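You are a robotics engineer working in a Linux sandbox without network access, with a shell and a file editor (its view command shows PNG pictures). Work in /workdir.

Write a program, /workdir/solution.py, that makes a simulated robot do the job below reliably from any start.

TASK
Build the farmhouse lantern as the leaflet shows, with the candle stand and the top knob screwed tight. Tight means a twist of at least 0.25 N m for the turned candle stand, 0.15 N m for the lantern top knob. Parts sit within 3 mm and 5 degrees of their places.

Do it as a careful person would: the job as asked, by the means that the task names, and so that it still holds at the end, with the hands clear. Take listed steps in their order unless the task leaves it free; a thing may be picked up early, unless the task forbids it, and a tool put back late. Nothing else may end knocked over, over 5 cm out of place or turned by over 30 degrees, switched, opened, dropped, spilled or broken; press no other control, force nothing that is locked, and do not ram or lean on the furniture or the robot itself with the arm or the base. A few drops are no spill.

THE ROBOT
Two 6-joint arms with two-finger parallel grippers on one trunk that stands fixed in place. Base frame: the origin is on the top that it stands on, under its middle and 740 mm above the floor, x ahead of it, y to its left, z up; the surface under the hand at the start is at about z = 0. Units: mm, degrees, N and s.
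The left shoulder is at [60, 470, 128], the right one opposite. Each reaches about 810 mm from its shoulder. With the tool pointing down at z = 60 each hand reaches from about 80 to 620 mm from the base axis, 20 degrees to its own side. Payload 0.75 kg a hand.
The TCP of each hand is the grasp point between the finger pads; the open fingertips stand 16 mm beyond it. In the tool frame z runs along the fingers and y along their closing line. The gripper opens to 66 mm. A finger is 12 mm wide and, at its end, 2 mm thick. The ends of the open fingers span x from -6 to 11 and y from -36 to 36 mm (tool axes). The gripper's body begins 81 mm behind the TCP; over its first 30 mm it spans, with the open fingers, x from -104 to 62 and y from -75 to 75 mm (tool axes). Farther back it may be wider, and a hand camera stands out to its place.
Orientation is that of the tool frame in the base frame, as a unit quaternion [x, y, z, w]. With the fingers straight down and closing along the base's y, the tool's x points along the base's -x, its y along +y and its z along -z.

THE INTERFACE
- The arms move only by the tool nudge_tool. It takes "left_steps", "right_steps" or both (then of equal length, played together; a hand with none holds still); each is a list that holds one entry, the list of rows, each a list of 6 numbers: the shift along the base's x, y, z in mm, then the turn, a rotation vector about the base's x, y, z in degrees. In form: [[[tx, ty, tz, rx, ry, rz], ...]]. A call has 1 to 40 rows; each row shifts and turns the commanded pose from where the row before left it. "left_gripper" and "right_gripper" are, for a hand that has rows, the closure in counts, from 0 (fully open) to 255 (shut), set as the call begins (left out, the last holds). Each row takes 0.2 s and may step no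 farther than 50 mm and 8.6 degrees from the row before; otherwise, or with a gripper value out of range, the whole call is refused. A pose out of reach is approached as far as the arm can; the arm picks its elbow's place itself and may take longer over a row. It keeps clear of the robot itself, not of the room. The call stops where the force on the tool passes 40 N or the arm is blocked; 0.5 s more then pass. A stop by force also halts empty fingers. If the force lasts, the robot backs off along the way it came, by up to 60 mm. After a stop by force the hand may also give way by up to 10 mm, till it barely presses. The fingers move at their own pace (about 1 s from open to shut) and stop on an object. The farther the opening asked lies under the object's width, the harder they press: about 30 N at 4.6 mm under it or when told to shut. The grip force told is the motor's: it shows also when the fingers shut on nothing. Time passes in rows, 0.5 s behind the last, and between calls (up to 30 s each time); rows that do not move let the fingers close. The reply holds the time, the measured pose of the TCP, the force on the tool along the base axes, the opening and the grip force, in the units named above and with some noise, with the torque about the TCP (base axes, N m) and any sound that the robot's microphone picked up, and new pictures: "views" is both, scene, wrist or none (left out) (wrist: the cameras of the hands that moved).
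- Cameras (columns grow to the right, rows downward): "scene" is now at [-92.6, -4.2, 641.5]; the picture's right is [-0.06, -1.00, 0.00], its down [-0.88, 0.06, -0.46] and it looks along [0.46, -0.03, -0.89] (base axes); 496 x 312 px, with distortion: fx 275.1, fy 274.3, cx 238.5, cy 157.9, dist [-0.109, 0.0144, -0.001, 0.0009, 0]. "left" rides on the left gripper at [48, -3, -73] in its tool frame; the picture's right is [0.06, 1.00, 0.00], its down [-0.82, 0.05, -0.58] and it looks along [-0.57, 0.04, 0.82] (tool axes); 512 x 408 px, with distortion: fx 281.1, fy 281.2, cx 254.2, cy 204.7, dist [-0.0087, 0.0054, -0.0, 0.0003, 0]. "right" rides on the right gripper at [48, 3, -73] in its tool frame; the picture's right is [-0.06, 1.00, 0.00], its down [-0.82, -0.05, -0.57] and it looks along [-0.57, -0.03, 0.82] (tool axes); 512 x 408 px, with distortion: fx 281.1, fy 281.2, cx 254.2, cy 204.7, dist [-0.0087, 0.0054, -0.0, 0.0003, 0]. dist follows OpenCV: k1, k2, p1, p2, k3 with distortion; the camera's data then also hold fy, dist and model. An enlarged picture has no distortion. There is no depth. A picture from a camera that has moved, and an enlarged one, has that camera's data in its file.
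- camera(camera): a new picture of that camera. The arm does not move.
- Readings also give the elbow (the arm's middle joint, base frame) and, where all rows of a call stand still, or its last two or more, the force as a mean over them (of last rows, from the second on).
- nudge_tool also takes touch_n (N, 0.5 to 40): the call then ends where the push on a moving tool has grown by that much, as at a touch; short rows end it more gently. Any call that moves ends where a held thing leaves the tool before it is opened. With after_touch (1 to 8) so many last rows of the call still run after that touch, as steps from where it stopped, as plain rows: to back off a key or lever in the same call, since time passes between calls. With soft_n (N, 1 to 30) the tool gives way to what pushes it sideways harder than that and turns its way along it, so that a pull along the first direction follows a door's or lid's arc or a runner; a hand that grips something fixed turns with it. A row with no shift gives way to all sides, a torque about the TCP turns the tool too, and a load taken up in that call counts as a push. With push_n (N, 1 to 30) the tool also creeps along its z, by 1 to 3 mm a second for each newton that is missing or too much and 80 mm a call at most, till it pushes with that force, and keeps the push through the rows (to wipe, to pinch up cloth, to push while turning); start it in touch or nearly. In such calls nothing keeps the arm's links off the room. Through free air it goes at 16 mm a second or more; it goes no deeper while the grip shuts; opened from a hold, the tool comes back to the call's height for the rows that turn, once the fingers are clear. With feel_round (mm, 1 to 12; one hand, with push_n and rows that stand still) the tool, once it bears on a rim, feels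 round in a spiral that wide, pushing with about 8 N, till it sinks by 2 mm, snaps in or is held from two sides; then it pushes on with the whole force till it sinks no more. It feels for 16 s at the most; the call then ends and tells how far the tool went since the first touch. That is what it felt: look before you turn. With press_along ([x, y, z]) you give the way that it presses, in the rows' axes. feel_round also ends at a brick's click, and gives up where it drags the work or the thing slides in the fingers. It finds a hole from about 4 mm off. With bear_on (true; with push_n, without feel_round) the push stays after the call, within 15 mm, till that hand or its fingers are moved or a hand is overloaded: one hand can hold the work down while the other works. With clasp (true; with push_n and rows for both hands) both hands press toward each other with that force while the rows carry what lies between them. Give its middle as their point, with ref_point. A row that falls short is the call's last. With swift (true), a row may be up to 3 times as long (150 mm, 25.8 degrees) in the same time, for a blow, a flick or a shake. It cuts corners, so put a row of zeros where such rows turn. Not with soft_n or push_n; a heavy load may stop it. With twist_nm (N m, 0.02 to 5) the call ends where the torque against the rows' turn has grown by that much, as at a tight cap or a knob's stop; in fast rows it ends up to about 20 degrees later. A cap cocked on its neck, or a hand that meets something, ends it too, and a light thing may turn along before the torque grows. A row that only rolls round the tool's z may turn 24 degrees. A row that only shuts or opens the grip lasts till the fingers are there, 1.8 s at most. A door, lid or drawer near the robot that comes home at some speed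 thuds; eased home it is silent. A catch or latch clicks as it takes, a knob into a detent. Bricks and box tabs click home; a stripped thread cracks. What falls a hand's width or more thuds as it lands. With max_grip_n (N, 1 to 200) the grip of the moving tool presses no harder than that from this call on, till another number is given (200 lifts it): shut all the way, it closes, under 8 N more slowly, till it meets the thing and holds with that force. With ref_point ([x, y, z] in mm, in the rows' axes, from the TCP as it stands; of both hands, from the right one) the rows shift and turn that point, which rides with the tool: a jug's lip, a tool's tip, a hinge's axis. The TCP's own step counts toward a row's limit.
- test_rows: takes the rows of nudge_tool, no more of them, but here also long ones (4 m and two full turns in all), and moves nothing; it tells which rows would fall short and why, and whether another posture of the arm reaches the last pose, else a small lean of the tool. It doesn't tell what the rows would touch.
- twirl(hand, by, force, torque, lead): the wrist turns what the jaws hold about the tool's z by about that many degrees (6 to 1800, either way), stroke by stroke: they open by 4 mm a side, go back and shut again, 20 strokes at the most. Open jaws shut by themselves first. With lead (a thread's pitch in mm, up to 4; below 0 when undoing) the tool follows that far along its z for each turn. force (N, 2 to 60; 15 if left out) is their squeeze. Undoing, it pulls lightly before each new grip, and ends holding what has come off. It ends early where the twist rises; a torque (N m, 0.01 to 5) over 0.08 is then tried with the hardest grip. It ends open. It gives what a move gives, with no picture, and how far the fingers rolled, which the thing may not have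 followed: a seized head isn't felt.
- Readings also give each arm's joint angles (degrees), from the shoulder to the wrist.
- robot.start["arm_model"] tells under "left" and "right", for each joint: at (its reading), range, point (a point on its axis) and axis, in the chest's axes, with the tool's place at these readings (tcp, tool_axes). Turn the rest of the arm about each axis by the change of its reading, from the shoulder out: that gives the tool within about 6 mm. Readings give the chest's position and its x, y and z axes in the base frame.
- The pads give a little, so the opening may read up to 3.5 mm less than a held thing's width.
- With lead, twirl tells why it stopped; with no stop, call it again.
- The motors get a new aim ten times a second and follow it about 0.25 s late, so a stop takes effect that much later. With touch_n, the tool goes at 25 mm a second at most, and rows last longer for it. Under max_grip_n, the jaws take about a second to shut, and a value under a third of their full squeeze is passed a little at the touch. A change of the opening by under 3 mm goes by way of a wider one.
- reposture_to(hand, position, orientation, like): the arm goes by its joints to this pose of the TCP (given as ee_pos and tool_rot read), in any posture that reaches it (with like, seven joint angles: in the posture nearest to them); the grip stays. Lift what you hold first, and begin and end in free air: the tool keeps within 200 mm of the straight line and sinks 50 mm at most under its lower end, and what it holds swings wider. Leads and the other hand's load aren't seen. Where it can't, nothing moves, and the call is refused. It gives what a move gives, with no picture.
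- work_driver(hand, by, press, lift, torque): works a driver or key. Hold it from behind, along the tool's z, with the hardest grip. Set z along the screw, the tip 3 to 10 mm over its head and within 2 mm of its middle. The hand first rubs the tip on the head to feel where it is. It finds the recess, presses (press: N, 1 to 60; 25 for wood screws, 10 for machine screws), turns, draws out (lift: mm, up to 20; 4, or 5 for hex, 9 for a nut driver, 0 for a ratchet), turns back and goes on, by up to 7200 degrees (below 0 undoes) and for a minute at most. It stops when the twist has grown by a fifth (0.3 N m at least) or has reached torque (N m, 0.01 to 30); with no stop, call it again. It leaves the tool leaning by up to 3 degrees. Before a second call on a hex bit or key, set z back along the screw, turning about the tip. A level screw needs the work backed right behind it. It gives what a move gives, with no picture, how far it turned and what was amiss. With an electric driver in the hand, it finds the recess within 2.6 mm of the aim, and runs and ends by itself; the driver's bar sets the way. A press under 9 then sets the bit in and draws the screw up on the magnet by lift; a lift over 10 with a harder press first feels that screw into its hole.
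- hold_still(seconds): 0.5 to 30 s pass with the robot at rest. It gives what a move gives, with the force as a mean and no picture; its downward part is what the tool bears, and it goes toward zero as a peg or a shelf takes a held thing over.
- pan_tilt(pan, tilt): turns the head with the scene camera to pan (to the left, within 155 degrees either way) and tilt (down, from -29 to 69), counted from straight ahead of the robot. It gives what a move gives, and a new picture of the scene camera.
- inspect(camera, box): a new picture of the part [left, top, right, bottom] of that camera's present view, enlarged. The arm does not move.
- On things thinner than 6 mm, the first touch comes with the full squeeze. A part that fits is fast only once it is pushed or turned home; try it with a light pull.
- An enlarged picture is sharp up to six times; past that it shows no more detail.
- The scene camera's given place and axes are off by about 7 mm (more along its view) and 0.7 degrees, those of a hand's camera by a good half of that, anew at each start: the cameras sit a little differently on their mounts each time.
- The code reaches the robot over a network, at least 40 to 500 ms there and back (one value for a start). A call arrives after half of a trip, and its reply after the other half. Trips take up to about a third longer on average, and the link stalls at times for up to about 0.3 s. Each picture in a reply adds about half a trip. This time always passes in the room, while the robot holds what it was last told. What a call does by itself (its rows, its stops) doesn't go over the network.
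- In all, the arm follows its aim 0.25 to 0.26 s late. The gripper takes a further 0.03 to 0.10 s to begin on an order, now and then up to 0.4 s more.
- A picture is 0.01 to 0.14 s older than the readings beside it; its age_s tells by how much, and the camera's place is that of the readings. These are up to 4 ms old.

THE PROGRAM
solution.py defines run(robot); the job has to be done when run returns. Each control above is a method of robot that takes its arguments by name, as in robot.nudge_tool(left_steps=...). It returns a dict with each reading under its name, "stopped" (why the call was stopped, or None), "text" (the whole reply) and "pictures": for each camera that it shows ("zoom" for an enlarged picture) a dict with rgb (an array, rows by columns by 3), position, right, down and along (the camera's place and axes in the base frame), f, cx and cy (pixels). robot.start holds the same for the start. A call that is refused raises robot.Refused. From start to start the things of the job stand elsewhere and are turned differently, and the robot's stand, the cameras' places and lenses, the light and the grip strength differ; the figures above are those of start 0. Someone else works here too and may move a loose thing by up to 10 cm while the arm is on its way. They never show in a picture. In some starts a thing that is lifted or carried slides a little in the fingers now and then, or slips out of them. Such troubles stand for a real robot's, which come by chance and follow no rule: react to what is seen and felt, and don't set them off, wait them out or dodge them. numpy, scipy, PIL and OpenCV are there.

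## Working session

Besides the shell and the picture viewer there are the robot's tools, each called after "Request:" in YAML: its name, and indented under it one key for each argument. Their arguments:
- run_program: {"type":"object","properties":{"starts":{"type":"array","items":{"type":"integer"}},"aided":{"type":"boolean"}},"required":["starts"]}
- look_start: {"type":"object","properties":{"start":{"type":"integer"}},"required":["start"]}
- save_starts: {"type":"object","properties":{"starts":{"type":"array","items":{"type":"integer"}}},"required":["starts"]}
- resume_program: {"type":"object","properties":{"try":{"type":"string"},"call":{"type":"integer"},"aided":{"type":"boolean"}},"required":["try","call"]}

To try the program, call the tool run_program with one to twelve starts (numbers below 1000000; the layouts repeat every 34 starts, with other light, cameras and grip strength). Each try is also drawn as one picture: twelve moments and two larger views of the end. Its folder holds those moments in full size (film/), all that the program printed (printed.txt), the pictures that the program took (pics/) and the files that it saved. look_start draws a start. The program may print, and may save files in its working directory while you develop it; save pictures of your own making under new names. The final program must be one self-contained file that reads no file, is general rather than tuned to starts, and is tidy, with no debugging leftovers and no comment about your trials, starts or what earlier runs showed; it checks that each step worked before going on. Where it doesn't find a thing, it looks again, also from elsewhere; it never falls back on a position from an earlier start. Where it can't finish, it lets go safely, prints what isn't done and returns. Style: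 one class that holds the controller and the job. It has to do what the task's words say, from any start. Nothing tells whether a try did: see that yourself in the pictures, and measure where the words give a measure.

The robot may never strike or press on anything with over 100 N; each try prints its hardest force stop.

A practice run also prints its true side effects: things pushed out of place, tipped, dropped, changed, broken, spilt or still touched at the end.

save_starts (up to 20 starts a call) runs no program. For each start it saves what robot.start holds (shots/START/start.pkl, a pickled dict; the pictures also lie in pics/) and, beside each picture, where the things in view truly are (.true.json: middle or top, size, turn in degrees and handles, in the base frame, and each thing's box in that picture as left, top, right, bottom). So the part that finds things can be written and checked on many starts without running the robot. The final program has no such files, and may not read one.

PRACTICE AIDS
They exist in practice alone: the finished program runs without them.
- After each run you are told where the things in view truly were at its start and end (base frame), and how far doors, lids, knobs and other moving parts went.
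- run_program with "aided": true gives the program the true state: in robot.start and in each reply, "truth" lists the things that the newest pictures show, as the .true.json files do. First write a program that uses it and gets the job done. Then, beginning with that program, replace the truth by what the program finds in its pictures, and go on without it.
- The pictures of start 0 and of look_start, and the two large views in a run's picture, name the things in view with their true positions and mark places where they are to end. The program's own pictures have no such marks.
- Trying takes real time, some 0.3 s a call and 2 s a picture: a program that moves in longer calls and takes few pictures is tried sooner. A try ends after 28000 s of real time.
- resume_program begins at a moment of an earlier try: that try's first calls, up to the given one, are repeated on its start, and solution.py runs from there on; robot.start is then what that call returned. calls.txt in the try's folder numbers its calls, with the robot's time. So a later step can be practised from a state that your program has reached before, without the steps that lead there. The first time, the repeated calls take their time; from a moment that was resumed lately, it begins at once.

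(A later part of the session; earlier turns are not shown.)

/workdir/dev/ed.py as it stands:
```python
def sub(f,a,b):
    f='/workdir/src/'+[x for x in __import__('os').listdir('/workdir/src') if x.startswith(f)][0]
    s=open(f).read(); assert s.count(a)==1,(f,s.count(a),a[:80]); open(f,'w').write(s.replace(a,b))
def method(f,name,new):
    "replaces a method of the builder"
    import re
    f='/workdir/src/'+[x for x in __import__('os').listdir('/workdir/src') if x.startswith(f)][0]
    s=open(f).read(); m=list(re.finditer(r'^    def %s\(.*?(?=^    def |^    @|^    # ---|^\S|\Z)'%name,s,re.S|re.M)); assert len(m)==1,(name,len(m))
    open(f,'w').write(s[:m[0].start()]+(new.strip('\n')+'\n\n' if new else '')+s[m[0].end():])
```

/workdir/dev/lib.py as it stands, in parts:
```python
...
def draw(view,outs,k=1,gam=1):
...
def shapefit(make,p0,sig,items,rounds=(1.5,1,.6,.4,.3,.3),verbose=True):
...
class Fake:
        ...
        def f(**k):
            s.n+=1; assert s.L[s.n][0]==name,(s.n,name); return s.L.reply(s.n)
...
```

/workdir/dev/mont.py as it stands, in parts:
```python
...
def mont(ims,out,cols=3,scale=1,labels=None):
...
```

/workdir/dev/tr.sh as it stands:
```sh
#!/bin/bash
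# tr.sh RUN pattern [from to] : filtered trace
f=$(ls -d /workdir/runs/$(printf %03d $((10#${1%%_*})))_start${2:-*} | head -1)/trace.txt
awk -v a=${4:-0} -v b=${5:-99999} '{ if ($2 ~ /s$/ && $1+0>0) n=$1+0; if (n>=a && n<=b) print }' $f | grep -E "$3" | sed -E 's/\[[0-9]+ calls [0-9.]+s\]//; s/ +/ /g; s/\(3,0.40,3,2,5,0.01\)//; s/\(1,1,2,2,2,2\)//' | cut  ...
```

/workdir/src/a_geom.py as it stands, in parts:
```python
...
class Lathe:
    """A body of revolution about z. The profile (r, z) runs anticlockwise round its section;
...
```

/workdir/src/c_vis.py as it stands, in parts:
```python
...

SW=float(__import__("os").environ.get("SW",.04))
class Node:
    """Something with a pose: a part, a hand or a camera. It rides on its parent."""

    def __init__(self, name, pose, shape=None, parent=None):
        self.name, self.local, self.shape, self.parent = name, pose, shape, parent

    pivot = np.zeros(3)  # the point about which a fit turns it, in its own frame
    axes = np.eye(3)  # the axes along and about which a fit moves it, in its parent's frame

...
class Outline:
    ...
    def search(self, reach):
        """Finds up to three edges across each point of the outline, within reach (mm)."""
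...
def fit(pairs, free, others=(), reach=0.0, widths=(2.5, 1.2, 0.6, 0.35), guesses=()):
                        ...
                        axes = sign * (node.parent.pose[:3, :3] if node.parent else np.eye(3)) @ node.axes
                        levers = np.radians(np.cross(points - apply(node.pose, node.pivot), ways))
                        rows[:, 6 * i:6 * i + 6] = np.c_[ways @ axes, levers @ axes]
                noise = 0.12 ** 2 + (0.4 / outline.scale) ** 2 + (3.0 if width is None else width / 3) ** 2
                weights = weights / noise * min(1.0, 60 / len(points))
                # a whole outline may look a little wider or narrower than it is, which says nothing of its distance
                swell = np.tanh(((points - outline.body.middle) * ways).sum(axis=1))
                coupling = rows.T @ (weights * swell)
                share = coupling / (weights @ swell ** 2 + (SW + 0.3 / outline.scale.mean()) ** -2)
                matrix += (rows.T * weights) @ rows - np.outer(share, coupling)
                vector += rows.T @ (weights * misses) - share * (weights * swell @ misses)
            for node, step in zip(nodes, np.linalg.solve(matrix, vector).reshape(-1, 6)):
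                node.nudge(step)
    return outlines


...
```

```bash
cd /workdir && python3 - <<'EOF'
import sys; sys.path.insert(0,'dev')
from ed import *
sub('c','SW=float(__import__("os").environ.get("SW",.04))\nclass Node:','class Node:')
sub('c','(SW + 0.3','(0.08 + 0.3')
EOF
W=170 dev/tr.sh 26 9 'observe|rel |lower|wiggle|seated|MISHAP|best_carry|CHECK|sight_load|!!' 650 692 | grep -v '^ *[slr]:'
```

```text
 650 1302s observe right bead  -> agree 0.80 bias [-0.9 0.1 0.9 -0.4 -0.2 -0.1] body [ 0.2 -0. -0. -0. -0. -0. ]
 rel [ -0.2 1.4 277.2] true [ 1. 4. 274.] tilt 0.5/3 yaw 90.0
 654 1310s sight_load right -> moved [ 0.6 -0. -0.1 0.1 -0.1 0. ] r:bea 0.93/54 w 22.2
 654 1310s lower right bead 19 0.06 -> 31.78 xy [1.4 1.2] F [0.9 3. 8.1] rel [ -0.4 1.6 273.7] true [ 2. 5. 271.] tilt 2.1/5 yaw 90.0
 656 1315s sight_load right -> moved [ 0.4 -0. -0. 0.1 -0.1 -0. ] r:bea 0.93/54 w 22.2
 656 1315s wiggle right bead 17 [0.8 0.9] -> 31.80 xy [1.1 1.2] F [-0.8 -1.6 4.9] rel [ -0.6 1.3 273.7] true [ 2. 4. 271.] tilt 2.4/5 yaw 90.0
 662 1320s observe right bead  -> agree 0.80 bias [ 0.9 0.5 1.4 -0.2 -0.5 -0.1] body [-0.1 -0. 0.1 -0. -0. 0. ]
 rel [ 1.7 -0.3 280. ] true [ 3. 3. 277.] tilt 0.8/4 yaw 90.0
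 667 1330s sight_load right -> moved [-0.1 -0. 0. -0.1 -0. -0. ] r:bea 0.85/54 w 22.2
 667 1330s lower right bead 19 0.06 -> 32.05 xy [-1.7 -0.7] F [1.9 2. 7.2] rel [ 0.3 -2.2 273.9] true [ 1. 1. 271.] tilt 2.1/5 yaw 90.0
 669 1335s sight_load right -> moved [-0.1 -0. -0. -0.1 -0.1 0. ] r:bea 0.86/59 w 22.2
 669 1335s wiggle right bead 17 [-1.6 -0.2] -> 20.49 xy [-2.5 -0.6] F [1.3 4.1 2.1] rel [ 0. -2.7 262.4] true [ 0. 0. 259.] tilt 0.8/3 yaw 90.0
 671 1338s sight_load right -> moved [ 0.2 -0. 0.1 0.4 0.1 0. ] r:bea 0.84/61 w 22.2
 671 1338s lower right bead -5.00 0.15 -> 20.21 xy [-1. -0.9] F [-1.5 -3.4 10.5] rel [ 0.7 -1.8 262.1] true [ 1. 1. 259.] tilt 3.5/5 yaw 90.0
 673 1344s sight_load right -> moved [-0.1 -0. 0.1 1.7 0.1 0. ] r:bea 0.85/59 w 22.2
 673 1344s wiggle right bead -7.00 [-1.6 -0.2] -> 19.83 xy [-1.9 -0.4] F [-0.7 -1.1 12.8] rel [ -0.1 -2.5 261.7] true [ 0. 0. 259.] tilt 3.9/4 yaw 90.0
 678 1347s observe right bead (1,1,2,2,2,1) -> agree 0.71 bias [-1.2 0.4 -3.7 -0.3 0.3 0. ] body [ 1.7 0.3 -3. -0.9 -4.3 -0. ]
 rel [ -1.4 -0. 238.7] true [ 1. 0. 259.] tilt 4.0/1 yaw 90.0
 678 1347s seated bead bead 2.30 -> False [-1.4 2.1 -3. ] lean 4.4
 684 1362s sight_load right -> moved [-4. 0.1 -2.6 -1. 8.2 0.2] r:bea 0.75/40 w 18.9
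 684 1362s wiggle right bead -10.00 (0,0) -> -5.90 xy [0.8 1.6] F [-2.7 -4.7 -0.8] rel [ -0.9 1.7 235.8] true [ 0. 1. 259.] tilt 1.2/4 yaw 88.0
 689 1366s observe right bead (1,1,2,2,2,1) -> agree 0.89 bias [ 0.2 0.7 1. -0.3 -0.2 0. ] body [ 0.3 0.4 0.9 -0.3 -0.1 -0. ]
 rel [ -0.2 -0. 242.6] true [ 0. -1. 241.] tilt 0.7/0 yaw 81.0
 689 1366s seated bead bead 3.00 -> True [-0.5 0.1 0.9] lean 0.3
 689 1366s ==== CHECKPOINT bead real 1899s cpu 275s
 690 1366s best_carry knob (knob) -> (3.27,left,[ 1. 1.7 34.4],knob) 
```

```bash
cd /workdir && W=150 dev/tr.sh 26 3 'MISHAP|best_carry|best_relay|CHECK|!!|set_down|lower|wiggle|seated|grip' 540 2000 | grep -v 'work_on' | head -60; echo ------; W=150 dev/tr.sh 26 6 'MISHAP|best_carry|best_relay|CHECK|!!|set_down|lower|wiggle|seated' 480 990 | grep -v 'work_on' | head -70
```

```text
 540 1111s grip right 66 -> (66.0, 0.1)
 544 1113s seated block block 2.30 -> True [ 0.7 0.5 -0.2] lean 0.2
 544 1113s ==== CHECKPOINT block real 1504s cpu 215s
 545 1113s best_carry roof (roof) -> (0.02,right,[-0.1 -0.1 23.1],roof) 
 554 1134s grip right 0 -> (21.3, 22.1)
 573 1162s lower right roof 37 0.06 -> 49.10 xy [ 0. -0.6] F [-0.2 -1.4 7.2] rel [ 0.9 -0.7 271.3] true [ 2. 0. 270.] tilt 1.8/2 yaw 105.0
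 575 1167s wiggle right roof 35 [0. 0.] -> 32.37 xy [-0.5 -0.4] F [0.2 0.8 0.8] rel [ 0.1 -0.4 254.5] true [ 1. 0. 253.] tilt 1.4/2 yaw 105.0
 577 1171s lower right roof -5.00 0.15 -> 1.62 xy [-0.3 1.3] F [-0.3 1.9 8.5] rel [ -0.7 1. 223.8] true [ 0. 1. 222.] tilt 1.3/1 yaw 105.0
 578 1173s grip right 34 -> (34.6, 0.1)
 582 1175s seated roof roof 2.30 -> True [ 0.2 -0.1 0.8] lean 0.1
 582 1175s ==== CHECKPOINT roof real 1602s cpu 227s
 583 1175s best_carry ring (ring) -> (0.50,right,[ 0.9 1.5 19.5],ring) 
 592 1197s grip right 0 -> (54.6, 21.7)
 610 1219s put right ring MISHAP the ring has turned too far in the fingers 
 616 1235s grip right 65 -> (65.2, 0.1)
 617 1237s set_down right ([ 332.8 -317.9 3.3],[370. 0. -0.7],[ 370. -120. -0.7],[280. 60. -0.7],[310. 210. 3.3],[130. 180. -0.7]) -> 
 642 1241s best_carry ring (ring) -> (0.84,right,[-1.7 0.4 19.5],ring) 
 651 1267s grip right 0 -> (54.2, 21.7)
 669 1291s put right ring MISHAP the ring has turned too far in the fingers 
 671 1296s set_down right ([ 331.4 -323.3 -0.1],[370. 0. -0.7],[ 370. -120. -0.7],[280. 60. -0.7],[310. 210. 3.3],[130. 180. -0.7]) MISHAP the ring ca
 671 1296s clear_hands MISHAP the ring cannot be set down 
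 671 1296s recover MISHAP the ring cannot be set down 
 673 1299s set_down right ([ 331.4 -323.3 -0.1],[370. 0. -0.7],[ 370. -120. -0.7],[280. 60. -0.7],[310. 210. 3.3],[130. 180. -0.7]) MISHAP the ring ca
 673 1299s clear_hands MISHAP the ring cannot be set down 
 673 1299s recover MISHAP the ring cannot be set down 
 675 1302s set_down right ([ 331.4 -323.3 -0.1],[370. 0. -0.7],[ 370. -120. -0.7],[280. 60. -0.7],[310. 210. 3.3],[130. 180. -0.7]) MISHAP the ring ca
 675 1302s clear_hands MISHAP the ring cannot be set down 
 675 1302s recover MISHAP the ring cannot be set down 
 677 1305s set_down right ([ 331.4 -323.3 -0.1],[370. 0. -0.7],[ 370. -120. -0.7],[280. 60. -0.7],[310. 210. 3.3],[130. 180. -0.7]) MISHAP the ring ca
 677 1305s clear_hands MISHAP the ring cannot be set down 
 677 1305s recover MISHAP the ring cannot be set down 
 679 1308s set_down right ([ 331.4 -323.3 -0.1],[370. 0. -0.7],[ 370. -120. -0.7],[280. 60. -0.7],[310. 210. 3.3],[130. 180. -0.7]) MISHAP the ring ca
 679 1308s clear_hands MISHAP the ring cannot be set down 
 679 1308s recover MISHAP the ring cannot be set down 
 681 1310s set_down right ([ 331.4 -323.3 -0.1],[370. 0. -0.7],[ 370. -120. -0.7],[280. 60. -0.7],[310. 210. 3.3],[130. 180. -0.7]) MISHAP the ring ca
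 681 1310s clear_hands MISHAP the ring cannot be set down 
 681 1310s recover MISHAP the ring cannot be set down 
 683 1312s set_down right ([ 331.4 -323.3 -0.1],[370. 0. -0.7],[ 370. -120. -0.7],[280. 60. -0.7],[310. 210. 3.3],[130. 180. -0.7]) MISHAP the ring ca
 683 1312s clear_hands MISHAP the ring cannot be set down 
 683 1312s recover MISHAP the ring cannot be set down 
 685 1315s set_down right ([ 331.4 -323.3 -0.1],[370. 0. -0.7],[ 370. -120. -0.7],[280. 60. -0.7],[310. 210. 3.3],[130. 180. -0.7]) MISHAP the ring ca
 685 1315s clear_hands MISHAP the ring cannot be set down 
 685 1315s recover MISHAP the ring cannot be set down 
 687 1317s set_down right ([ 331.4 -323.3 -0.1],[370. 0. -0.7],[ 370. -120. -0.7],[280. 60. -0.7],[310. 210. 3.3],[130. 180. -0.7]) MISHAP the ring ca
 687 1317s clear_hands MISHAP the ring cannot be set down 
 687 1317s recover MISHAP the ring cannot be set down 
 689 1320s set_down right ([ 331.4 -323.3 -0.1],[370. 0. -0.7],[ 370. -120. -0.7],[280. 60. -0.7],[310. 210. 3.3],[130. 180. -0.7]) MISHAP the ring ca
 689 1320s clear_hands MISHAP the ring cannot be set down 
 689 1320s recover MISHAP the ring cannot be set down 
 691 1321s set_down right ([ 331.4 -323.3 -0.1],[370. 0. -0.7],[ 370. -120. -0.7],[280. 60. -0.7],[310. 210. 3.3],[130. 180. -0.7]) MISHAP the ring ca
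 691 1321s clear_hands MISHAP the ring cannot be set down 
------
 483 1003s put right ring MISHAP the ring cannot be put in place as it is held 
 490 1021s set_down right ([ 323.4 -551.4 2.5],[160. -90. -0.7],[130. 30. -0.7],[ 400. -120. -0.7],[ 280. -120. -0.7],[460. -30. -0.7]) -> 
 515 1025s best_carry ring (ring) -> (7.23,right,[-1.7 -1. 19.4],ring) 
 515 1025s best_relay ring -> (2.83,right,[ 1.2 1.2 19.5],[160. -90. -0.7]) 
 528 1071s set_down right ([160. -90. -0.7]) -> 
 529 1071s best_carry ring (ring) -> (2.62,left,[ 0. 0.1 19.6],ring) 
 536 1099s sight_part left ring 4 (.) MISHAP the ring is not where it was l:rin 0.67/126
 536 1099s pick left ring [ 0. 0.1 19.6] MISHAP the ring is not where it was 
 562 1115s best_carry ring (ring) -> (3.34,left,[-0.1 0.1 19.6],ring) 
 587 1168s put left ring MISHAP the ring has turned too far in the fingers 
 594 1188s set_down left ([ 182. -140.8 -1.1],[160. -90. -0.7],[130. 30. -0.7],[ 400. -120. -0.7],[ 280. -120. -0.7],[460. -30. -0.7]) -> 
 619 1199s best_carry ring (ring) -> (5.30,left,[-0.1 0.1 19.6],ring) 
 644 1255s put left ring MISHAP the ring has turned too far in the fingers 
 651 1274s set_down left ([ 183.9 -142.5 -0.3],[160. -90. -0.7],[130. 30. -0.7],[ 400. -120. -0.7],[ 280. -120. -0.7],[460. -30. -0.7]) -> 
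 676 1285s best_carry ring (ring) -> (4.95,left,[-0.1 0.1 19.6],ring) 
 700 1336s put left ring MISHAP the ring has turned too far in the fingers 
 707 1355s set_down left ([ 186.5 -144.1 -1.3],[160. -90. -0.7],[130. 30. -0.7],[ 400. -120. -0.7],[ 280. -120. -0.7],[ 130. -210. -0.7]) -> 
 733 1370s best_carry ring (ring) -> (6.98,right,[-1.9 -0.5 19.4],ring) 
 758 1418s put right ring MISHAP the ring has turned too far in the fingers 
 765 1438s set_down right ([159.7 -93.6 -0.8],[160. -90. -0.7],[130. 30. -0.7],[ 400. -120. -0.7],[ 280. -120. -0.7],[460. -30. -0.7]) -> 
 790 1443s best_carry ring (ring) -> (6.94,left,[-6.7 0. 17.2],ring) 
 814 1502s put left ring MISHAP the ring has turned too far in the fingers 
 822 1530s set_down left ([168. -84. -0.4],[160. -90. -0.7],[130. 30. -0.7],[ 400. -120. -0.7],[ 280. -120. -0.7],[460. -30. -0.7]) -> 
 848 1542s best_carry ring (ring) -> (6.44,left,[-5.8 3.4 17.2],ring) 
 876 1597s put left ring MISHAP the ring has turned too far in the fingers 
 883 1615s set_down left ([167.6 -85. -0.4],[160. -90. -0.7],[130. 30. -0.7],[ 400. -120. -0.7],[ 280. -120. -0.7],[460. -30. -0.7]) -> 
 909 1630s best_carry ring (ring) -> (7.44,left,[-2. 0. 19.4],ring) 
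 909 1630s best_relay ring -> (7.88,right,[ 1.2 1.2 19.5],[130. 30. -0.7]) 
 918 1674s put left ring MISHAP the ring cannot be put in place as it is held 
 926 1689s set_down left ([169.8 -84.7 0.9],[160. -90. -0.7],[130. 30. -0.7],[ 400. -120. -0.7],[ 280. -120. -0.7],[460. -30. -0.7]) -> 
 951 1700s best_carry ring (ring) -> (6.36,left,[-1.9 0.5 19.4],ring) 
 979 1759s lower left ring 3 0.06 -> 2.58 xy [0.8 0. ] F [ 1. -3. -0.2] rel [ 1.1 0.2 225.4] true [ 2. 1. 224.] tilt 0.2/2 yaw -55.0
 981 1762s lower left ring -5.00 0.15 -> 1.87 xy [1.4 0.3] F [ 1.2 -4.4 4.1] rel [ 1.7 0.6 224.6] true [ 2. 1. 223.] tilt 1.0/2 yaw -55.0
 986 1766s seated ring ring 2.30 -> True [-0.1 0.5 1.4] lean 3.0
 986 1766s ==== CHECKPOINT ring real 2214s cpu 384s
 987 1766s best_carry bead (bead) -> (2.31,right,[-3.6 1. 20.9],bead) 
```

```bash
cd /workdir/dev && sed -e '/^zs=/,$d' s5.py > s8.py && cat >> s8.py <<'EOF'
def make(p): return Lathe([(p[0] + p[1] * np.cos(a), p[3] + p[2] * np.sin(a)) for a in np.radians(np.arange(-90, 270, 30))])
for k in (0,1):
    sub=[(v,x,[.5,.5,.5,1,1,.01]) for v,x,f in it if (f[0]==.5)] if k else it
    p,outs=shapefit(make,[21,6.3,6.3,7],[1,1,1,1],sub,rounds=(2,2,1.5,1.5,1.2,1.2,1.),verbose=False); print(p,len(sub))
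    if not k: keep=outs
mont([draw(o.view,[o]) for o in keep[::max(1,len(keep)//6)|1][:6]],'/workdir/pics/m.png',3,.9)
EOF
time python3 s8.py ring
```

```text
[20.8   6.49  6.35  7.08] 47
[20.74  6.49  6.6   7.06] 18
real	0m9.978s
user	0m9.215s
sys	0m0.432s
```

View /workdir/pics/m.png

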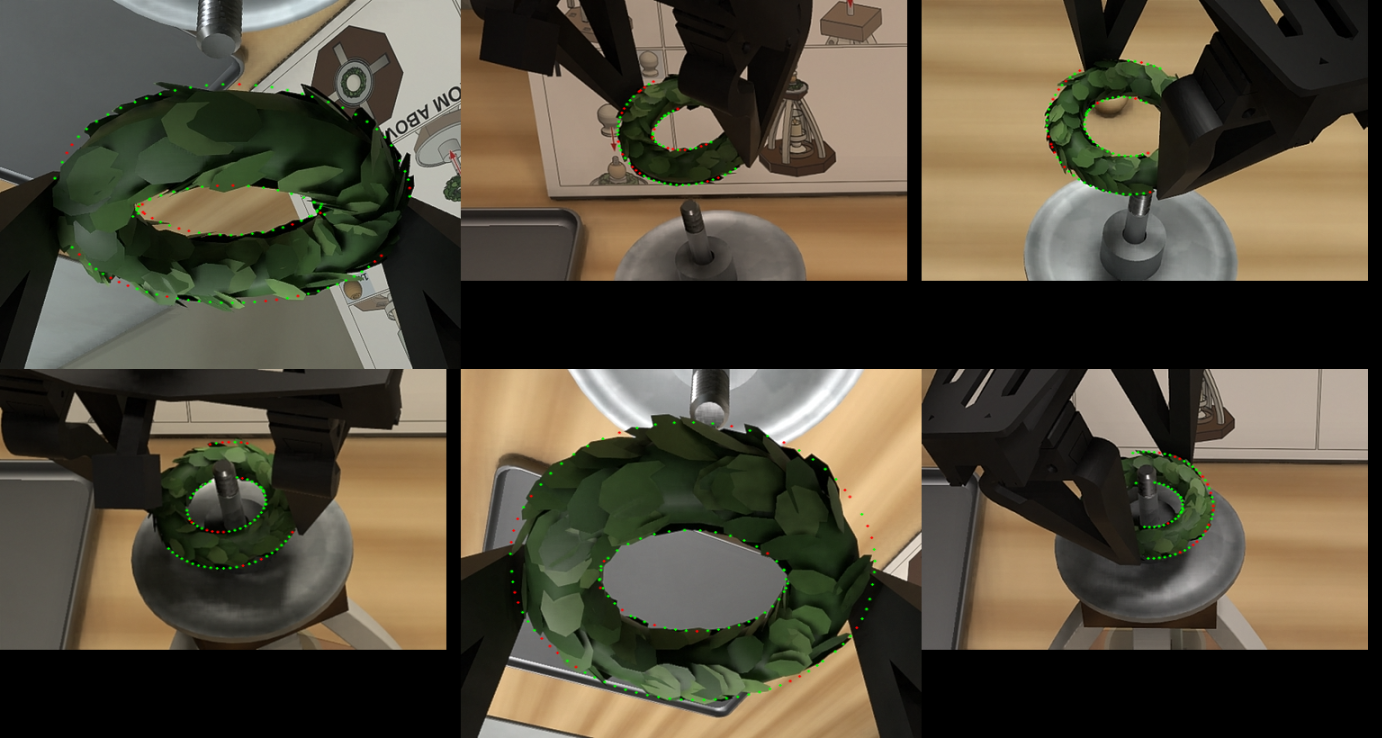

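```bash
cd /workdir && cat runs/026_start*/trace.txt | grep ' sight_part' | grep -v MISHAP | awk '{n=$5; r=$6; for(i=1;i<=NF;i++) if($i=="like") l=$(i+1); for(i=1;i<=NF;i++) if($i ~ /^[01]\.[0-9]+\/[0-9]+$/ && !s) {split($i,a,"/"); s=a[1]}; k=n" "r; c[k]++; if(!(k in ml)||l<ml[k]) ml[k]=l; if(!(k in ms)||s<ms[k]) ms[k]=s; sl[k]+=l; s=0} END{for(k in c) printf "%s n=%d minlike %.2f mean %.2f minsup %.2f\n",k,c[k],ml[k],sl[k]/c[k],ms[k]}' | sort; grep -h 'sight_part.*MISHAP' runs/026_start*/trace.txt | cut -c1-140; grep -h 'sight_part.* ring' runs/026_start6/trace.txt | sed -E 's/\[[0-9]+ calls [0-9.]+s\]//' | cut -c1-150 | head -12
```

```text
bead 20 n=13 minlike 0.38 mean 0.43 minsup 0.89
bead 4 n=12 minlike 0.32 mean 0.38 minsup 0.90
block 20 n=10 minlike 0.31 mean 0.45 minsup 0.89
block 4 n=10 minlike 0.20 mean 0.40 minsup 0.88
chimney 20 n=14 minlike 0.25 mean 0.31 minsup 0.82
chimney 4 n=14 minlike 0.24 mean 0.30 minsup 0.85
dish 20 n=8 minlike 0.30 mean 0.31 minsup 0.76
dish 4 n=8 minlike 0.30 mean 0.31 minsup 0.86
knob 20 n=11 minlike 0.18 mean 0.40 minsup 0.77
knob 4 n=11 minlike 0.11 mean 0.34 minsup 0.81
knob 5 n=34 minlike 0.10 mean 0.40 minsup 0.69
rib 20 n=27 minlike 0.54 mean 0.55 minsup 0.77
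rib 4 n=27 minlike 0.53 mean 0.57 minsup 0.85
ring 20 n=28 minlike 0.03 mean 0.20 minsup 0.55
ring 4 n=27 minlike 0.12 mean 0.18 minsup 0.78
roof 20 n=10 minlike 0.49 mean 0.53 minsup 0.92
roof 4 n=10 minlike 0.44 mean 0.49 minsup 0.96
stand 20 n=13 minlike 0.36 mean 0.45 minsup 0.85
stand 4 n=12 minlike 0.34 mean 0.40 minsup 0.87
stand 5 n=58 minlike 0.11 mean 0.38 minsup 0.66
votive 20 n=12 minlike 0.21 mean 0.37 minsup 0.76
votive 4 n=10 minlike 0.10 mean 0.29 minsup 0.89
 459  1174s sight_part right votive 20 MISHAP the votive is not where it was r:vot 0.59/157
 478  1223s sight_part right votive 20 MISHAP the votive is not where it was r:vot 0.35/157
 536  1099s sight_part left ring 4 (.) MISHAP the ring is not where it was l:rin 0.67/126
1194  2165s sight_part left block 20 MISHAP the block is not where it was l:blo 0.54/198
1261  2303s sight_part left block 20 MISHAP the block is not where it was l:blo 0.50/212
 300   786s sight_part left block 20 MISHAP the block is not where it was l:blo 0.35/271
 194   389s sight_part right stand 4 (.) MISHAP the stand is not where it was r:sta 0.41/362
1010  1939s sight_part left block 20 MISHAP the block is not where it was l:blo 0.30/261
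1048  2012s sight_part right block 20 MISHAP the block is not where it was r:blo 0.44/234
1086  2092s sight_part right block 20 MISHAP the block is not where it was r:blo 0.44/199
 477   994s sight_part right ring 20 -> .  moved [12.   0.3  4.   0.3  0.9 -0. ] r:rin 0.79/127 like 0.19
 479   997s sight_part right ring 4 (.) -> .  moved [ 0.4 -0.3 -0.8 -0.3 -0.   0.2] r:rin 0.85/128 like 0.17
 517  1046s sight_part right ring 20 -> .  moved [10.8  3.8  1.1 -0.1  0.1 -0. ] r:rin 0.75/124 like 0.22
 519  1050s sight_part right ring 4 (.) -> .  moved [-0.6 -0.3 -0.1  0.3  0.5 -0. ] r:rin 0.89/124 like 0.21
 534  1095s sight_part left ring 20 -> .  moved [ 16.9 -24.9   5.8  -0.5  -0.4   0.1] l:rin 0.55/128 like 0.03
 536  1099s sight_part left ring 4 (.) MISHAP the ring is not where it was l:rin 0.67/126
 564  1136s sight_part left ring 20 -> .  moved [ 3.5 -1.7  0.2  0.1 -0.1 -0. ] l:rin 0.78/127 like 0.19
 566  1140s sight_part left ring 4 (.) -> .  moved [ 0.4 -0.6 -0.6  0.1  0.2  0. ] l:rin 0.84/127 like 0.16
 621  1221s sight_part left ring 20 -> .  moved [ 1.5 -1.5  1.   0.1 -0.2 -0.1] l:rin 0.81/123 like 0.21
 623  1224s sight_part left ring 4 (.) -> .  moved [ 0.3 -0.3 -0.1  0.5  0.1  0.1] l:rin 0.86/128 like 0.19
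 678  1306s sight_part left ring 20 -> .  moved [ 1.8 -0.6  0.1 -0.2 -0.   0. ] l:rin 0.76/127 like 0.17
 681  1311s sight_part left ring 4 (.) -> .  moved [ 0.7 -0.9 -1.1 -0.4 -0.4 -0. ] l:rin 0.84/127 like 0.18
```

```bash
cd /workdir && for k in 7 8 10; do echo == $k; W=200 dev/tr.sh 26 $k 'DROP|LANDED|RIGHTED|RETRY|END' ; done
```

```text
== 7
 68 169s DROP votive from [ 554.5 -215. 127.2] lean 10 7 24
 83 177s LANDED votive [548.0, -216.0, 33.0] y-54.0 t30
 102 213s RETRY votive the votive lies otherwise than it seemed
 121 246s RETRY votive the votive lies otherwise than it seemed
 132 271s DROP knob from [487.1 321.2 189.2] lean 1 13 24
 150 295s LANDED knob [490.0, 325.0, 24.0] y57.0 t0
 167 338s RIGHTED knob [160. 30. 20.] [160.0, 36.0, 20.0] y-75.0 t0
 177 356s DROP rib from [263.7 252. 86.2] lean 90 4 31
 195 401s LANDED rib [370.0, 466.0, 13.0] y-90.0 t90 [378.0, 419.0, 13.0] y-90.0 t90 [370.0, 372.0, 13.0] y-90.0 t90 [347.0, 289.0, 12.0] y-114.0 t72
 245 603s DROP block from [390.8 -17.1 169.8] lean 1 8 15
 262 646s LANDED block [259.0, -28.0, 43.0] y156.0 t26
 300 786s RETRY block the block is not where it was
 311 810s DROP bead from [410.5 -17.9 87.5] lean 1 2 12
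 329 841s LANDED bead [411.0, -12.0, 10.0] y-67.0 t0
 346 883s RIGHTED bead [340. -30. 10.] [341.0, -26.0, 10.0] y12.0 t0
 357 904s DROP stand from [ 462.8 -227.8 73.3] lean 5 5 20
 375 929s LANDED stand [443.0, -273.0, 32.0] y-13.0 t84
 395 983s RIGHTED stand [460. -30. 27.] [459.0, -26.0, 27.0] y100.0 t0
 404 1003s DROP chimney from [169. -77.2 59.3] lean 37 15 30
 421 1039s LANDED chimney [153.0, -74.0, 31.0] y-70.0 t0
 439 1079s RIGHTED chimney [250. 30. 31.] [250.0, 38.0, 31.0] y-69.0 t0
 439 1079s END real 1781s cpu 560s rss 377 MB
== 8
 62 167s DROP failed bead the left hand does not get there
 76 173s LANDED bead [113.0, 7.0, 10.0] y-101.0 t0
 92 220s RIGHTED bead [250. -60. 10.] [239.0, -59.0, 10.0] y-111.0 t0
 101 239s DROP chimney from [ 564.2 -288.1 75.7] lean 2 3 19
 116 246s LANDED chimney [532.0, -332.0, 25.0] y-28.0 t90
 125 280s RETRY chimney the chimney cannot be set down
 156 328s RETRY chimney the chimney cannot be set down
 188 376s RETRY chimney the chimney cannot be set down
 194 389s DROP failed stand the stand is not where it was
 215 411s LANDED stand [242.0, -177.0, 31.0] y91.0 t0
 232 470s RIGHTED stand [160. -60. 27.] [149.0, -60.0, 27.0] y111.0 t0
 242 491s DROP roof from [ 415.3 -438.1 76.2] lean 18 6 29
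 257 498s LANDED roof [404.0, -438.0, 16.0] y-127.0 t10
 273 545s RIGHTED roof [ 250. -210. 13.] [240.0, -209.0, 13.0] y-105.0 t0
 283 572s DROP knob from [402.1 319.6 128.1] lean 35 24 49
 298 579s LANDED knob [455.0, 400.0, 21.0] y84.0 t104
 327 648s RIGHTED knob [280. 0. 20.] [281.0, 1.0, 15.0] y88.0 t90
 337 668s DROP rib from [235.3 210.9 88.3] lean 91 3 33
 359 765s LANDED rib [313.0, 390.0, 13.0] y-87.0 t90 [324.0, 344.0, 13.0] y-87.0 t90 [318.0, 297.0, 13.0] y-87.0 t90 [314.0, 253.0, 20.0] y172.0 t77
 417 1055s DROP votive from [224.8 -92.5 104.2] lean 4 6 16
 432 1063s LANDED votive [197.0, -53.0, 17.0] y3.0 t90
 462 1145s RIGHTED votive [ 310. -300. 32.5] [283.0, -264.0, 21.0] y30.0 t90
 462 1145s END real 1774s cpu 484s rss 379 MB
== 10
 68 200s DROP roof from [ 397.9 -266.1 76.9] lean 2 2 24
 83 208s LANDED roof [390.0, -269.0, 13.0] y-3.0 t0
 99 260s RIGHTED roof [190. -0. 9.] [186.0, 1.0, 9.0] y-6.0 t0
 109 287s DROP block from [ 323.1 -129.6 74.1] lean 21 6 36
 124 296s LANDED block [321.0, -147.0, 43.0] y-40.0 t10
 140 361s RIGHTED block [460. -30. 9.5] [457.0, -32.0, 34.0] y-45.0 t0
 149 387s DROP ring from [208.3 -80.5 126.9] lean 26 13 28
 164 396s LANDED ring [212.0, -72.0, 7.0] y177.0 t0
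 181 454s RIGHTED ring [ 310. -210. 10.3] [303.0, -211.0, 11.0] y12.0 t0
 191 479s DROP rib from [340.1 204.2 63.6] lean 64 8 23
 206 488s LANDED rib [370.0, 466.0, 13.0] y-90.0 t90 [378.0, 419.0, 13.0] y-90.0 t90 [370.0, 372.0, 13.0] y-90.0 t90 [448.0, 192.0, 17.0] y108.0 t113
 250 699s DROP dish from [ 464.2 -159.4 76.8] lean 2 2 20
 265 707s LANDED dish [459.0, -166.0, 12.0] y4.0 t0
 282 763s RIGHTED dish [ 130. -240. 8.] [124.0, -239.0, 8.0] y3.0 t0
 292 788s DROP knob from [151.3 218.8 118.2] lean 1 4 17
 307 796s LANDED knob [162.0, 188.0, 15.0] y96.0 t84
 325 867s RIGHTED knob [160. -90. 20.] [155.0, -94.0, 20.0] y-73.0 t0
 338 901s DROP chimney from [182. -79.7 86.7] lean 0 5 16
 353 910s LANDED chimney [269.0, -22.0, 31.0] y77.0 t180
 370 979s RIGHTED chimney [130. 120. 31.] [128.0, 117.0, 31.0] y77.0 t180
 381 1005s DROP bead from [ 621.2 -153.1 93.9] lean 0 2 21
 396 1014s LANDED bead [616.0, -158.0, 10.0] y93.0 t0
 426 1093s RIGHTED bead [280. -30. 10.] [276.0, -31.0, 10.0] y30.0 t0
 437 1122s DROP votive from [194.5 8.1 80.7] lean 1 5 13
 455 1157s LANDED votive [193.0, 8.0, 47.0] y7.0 t0
 459 1174s RETRY votive the votive is not where it was
 478 1223s RETRY votive the votive is not where it was
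 505 1287s DROP stand from [ 505.8 -294.4 78. ] lean 1 2 21
 520 1295s LANDED stand [444.0, -309.0, 32.0] y-64.0 t84
 535 1356s RIGHTED stand [ 430. -210. 31.] [425.0, -213.0, 31.0] y-129.0 t0
 535 1356s END real 1657s cpu 394s rss 374 MB
```

```bash
cd /workdir && for k in 1 2 3 4 6 9; do grep -E ' (sight_load|observe) ' runs/026_start$k/trace.txt | python3 -c "
import sys,re,numpy as np
for l in sys.stdin:
    m=re.search(r'(moved|body) \[([^\]]*)\]',l)
    if not m: continue
    d=np.array(m.group(2).split(),float)
    if np.abs(d[:3]).max()>3.2 or np.abs(d[3:]).max()>4.5: print($k,re.sub(r' +',' ',re.sub(r'\[\d+ calls [0-9.]+s\]|bias \[[^\]]*\]|\(3,0.40,3,2,5,0.01\)','',l.strip()))[:110])
"; done; echo; grep -hE ' (lower|wiggle) .* -(5|7)\.00' runs/026_start[123469]/trace.txt | awk '{for(i=1;i<=NF;i++) if($i=="->") v=$(i+1); if (v>2) print $3,$5,v}' | tr '\n' ';'
```

```text
1 773 1488s observe left knob (1,1,2,2,2,1) -> agree 0.89 body [-1.1 0.7 3.6 -0. -0. -0.1]
1 782 1502s observe left knob (1,1,2,2,2,1) -> agree 0.88 body [-1.1 0.8 3.6 -0.1 -0. -0. ]
1 1016 2049s observe left rib (0.20,0.20,2,1,1,1) -> agree 0.94 body [-0.4 -0. 1.1 1.2 0.7 -5.9]
2 552 1302s observe right bead -> agree 0.80 body [-3.7 0.4 0.8 -0.3 -3.6 0. ]
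2 563 1322s sight_load right -> moved [-5.6 0.2 -6.7 -1.2 0.8 0. ] r:bea 0.86/70 w 22.3
2 571 1334s observe right bead -> agree 0.79 body [-2.7 -0.2 -3.3 -0.6 -9.2 0.1]
2 667 1512s sight_load left -> moved [-0.9 0.1 7.7 -2.2 -1.5 -0. ] l:kno 0.97/143 w 30.0
2 679 1534s sight_load left -> moved [-0.5 -0.1 7.4 -0.3 0.8 0. ] l:kno 0.99/125 w 27.9
2 713 1592s observe left knob (1,1,2,2,2,1) -> agree 0.83 body [-0.1 0.6 3.5 -0.8 0.6 -0.1]
2 722 1609s observe left knob (1,1,2,2,2,1) -> agree 0.83 body [-0.2 0.4 3.4 -0.8 0.9 0. ]
2 731 1626s observe left knob (1,1,2,2,2,1) -> agree 0.84 body [-0.4 0.1 3.5 -0.5 0.7 -0. ]
3 250 522s sight_load right -> moved [-1.2 0. 1.5 -2. 5.3 -0. ] r:chi 0.92/295 w 47.8
3 658 1276s observe right ring -> agree 0.80 body [ 6.1 -0.5 5.1 -0.2 -0.2 -0. ]
4 602 1157s observe right block -> agree 0.78 body [-5.4 0. 0.2 0.2 -1. -0. ]
4 895 1625s observe right bead -> agree 0.82 body [-3.5 -0.5 0.9 -1.2 -4. 0. ]
4 912 1646s observe right bead -> agree 0.84 body [-1.3 -0.5 0.8 0.9 12.3 0. ]
4 924 1665s observe right bead -> agree 0.75 body [-1.1 -0.9 0.3 8.1 -3.5 -0.1]
6 1170 2098s observe left bead (1,1,2,2,2,1) -> agree 0.43 body [-2.2 1.9 1.5 6.4 1.3 0. ]
6 1214 2195s observe right ring (1,1,2,2,2,1) -> agree 0.49 body [-0.9 -0.7 2.4 -4.7 -3.5 0. ]
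9 528 1089s sight_load right -> moved [ 0.1 0. 1. 0.4 5.3 -0.1] r:roo 0.95/130 w 22.6
9 622 1260s observe right bead -> agree 0.81 body [-0.1 -0.1 0.9 -0.2 -7.3 0. ]
9 636 1281s observe right bead -> agree 0.81 body [-0.2 0.1 -0.8 0.1 7.6 -0. ]
9 684 1362s sight_load right -> moved [-4. 0.1 -2.6 -1. 8.2 0.2] r:bea 0.75/40 w 18.9
9 964 1809s observe left bead (1,1,2,2,2,1) -> agree 0.47 body [-0.8 1.4 5.4 6.5 -2.4 -0.1]

lower bead 2.52;wiggle bead 2.70;wiggle chimney 4.99;lower block 4.41;wiggle block 4.42;lower roof 36.95;lower bead 3.62;wiggle chimney 7.64;lower roof 5.45;lower bead 20.21;wiggle bead 19.83;
```

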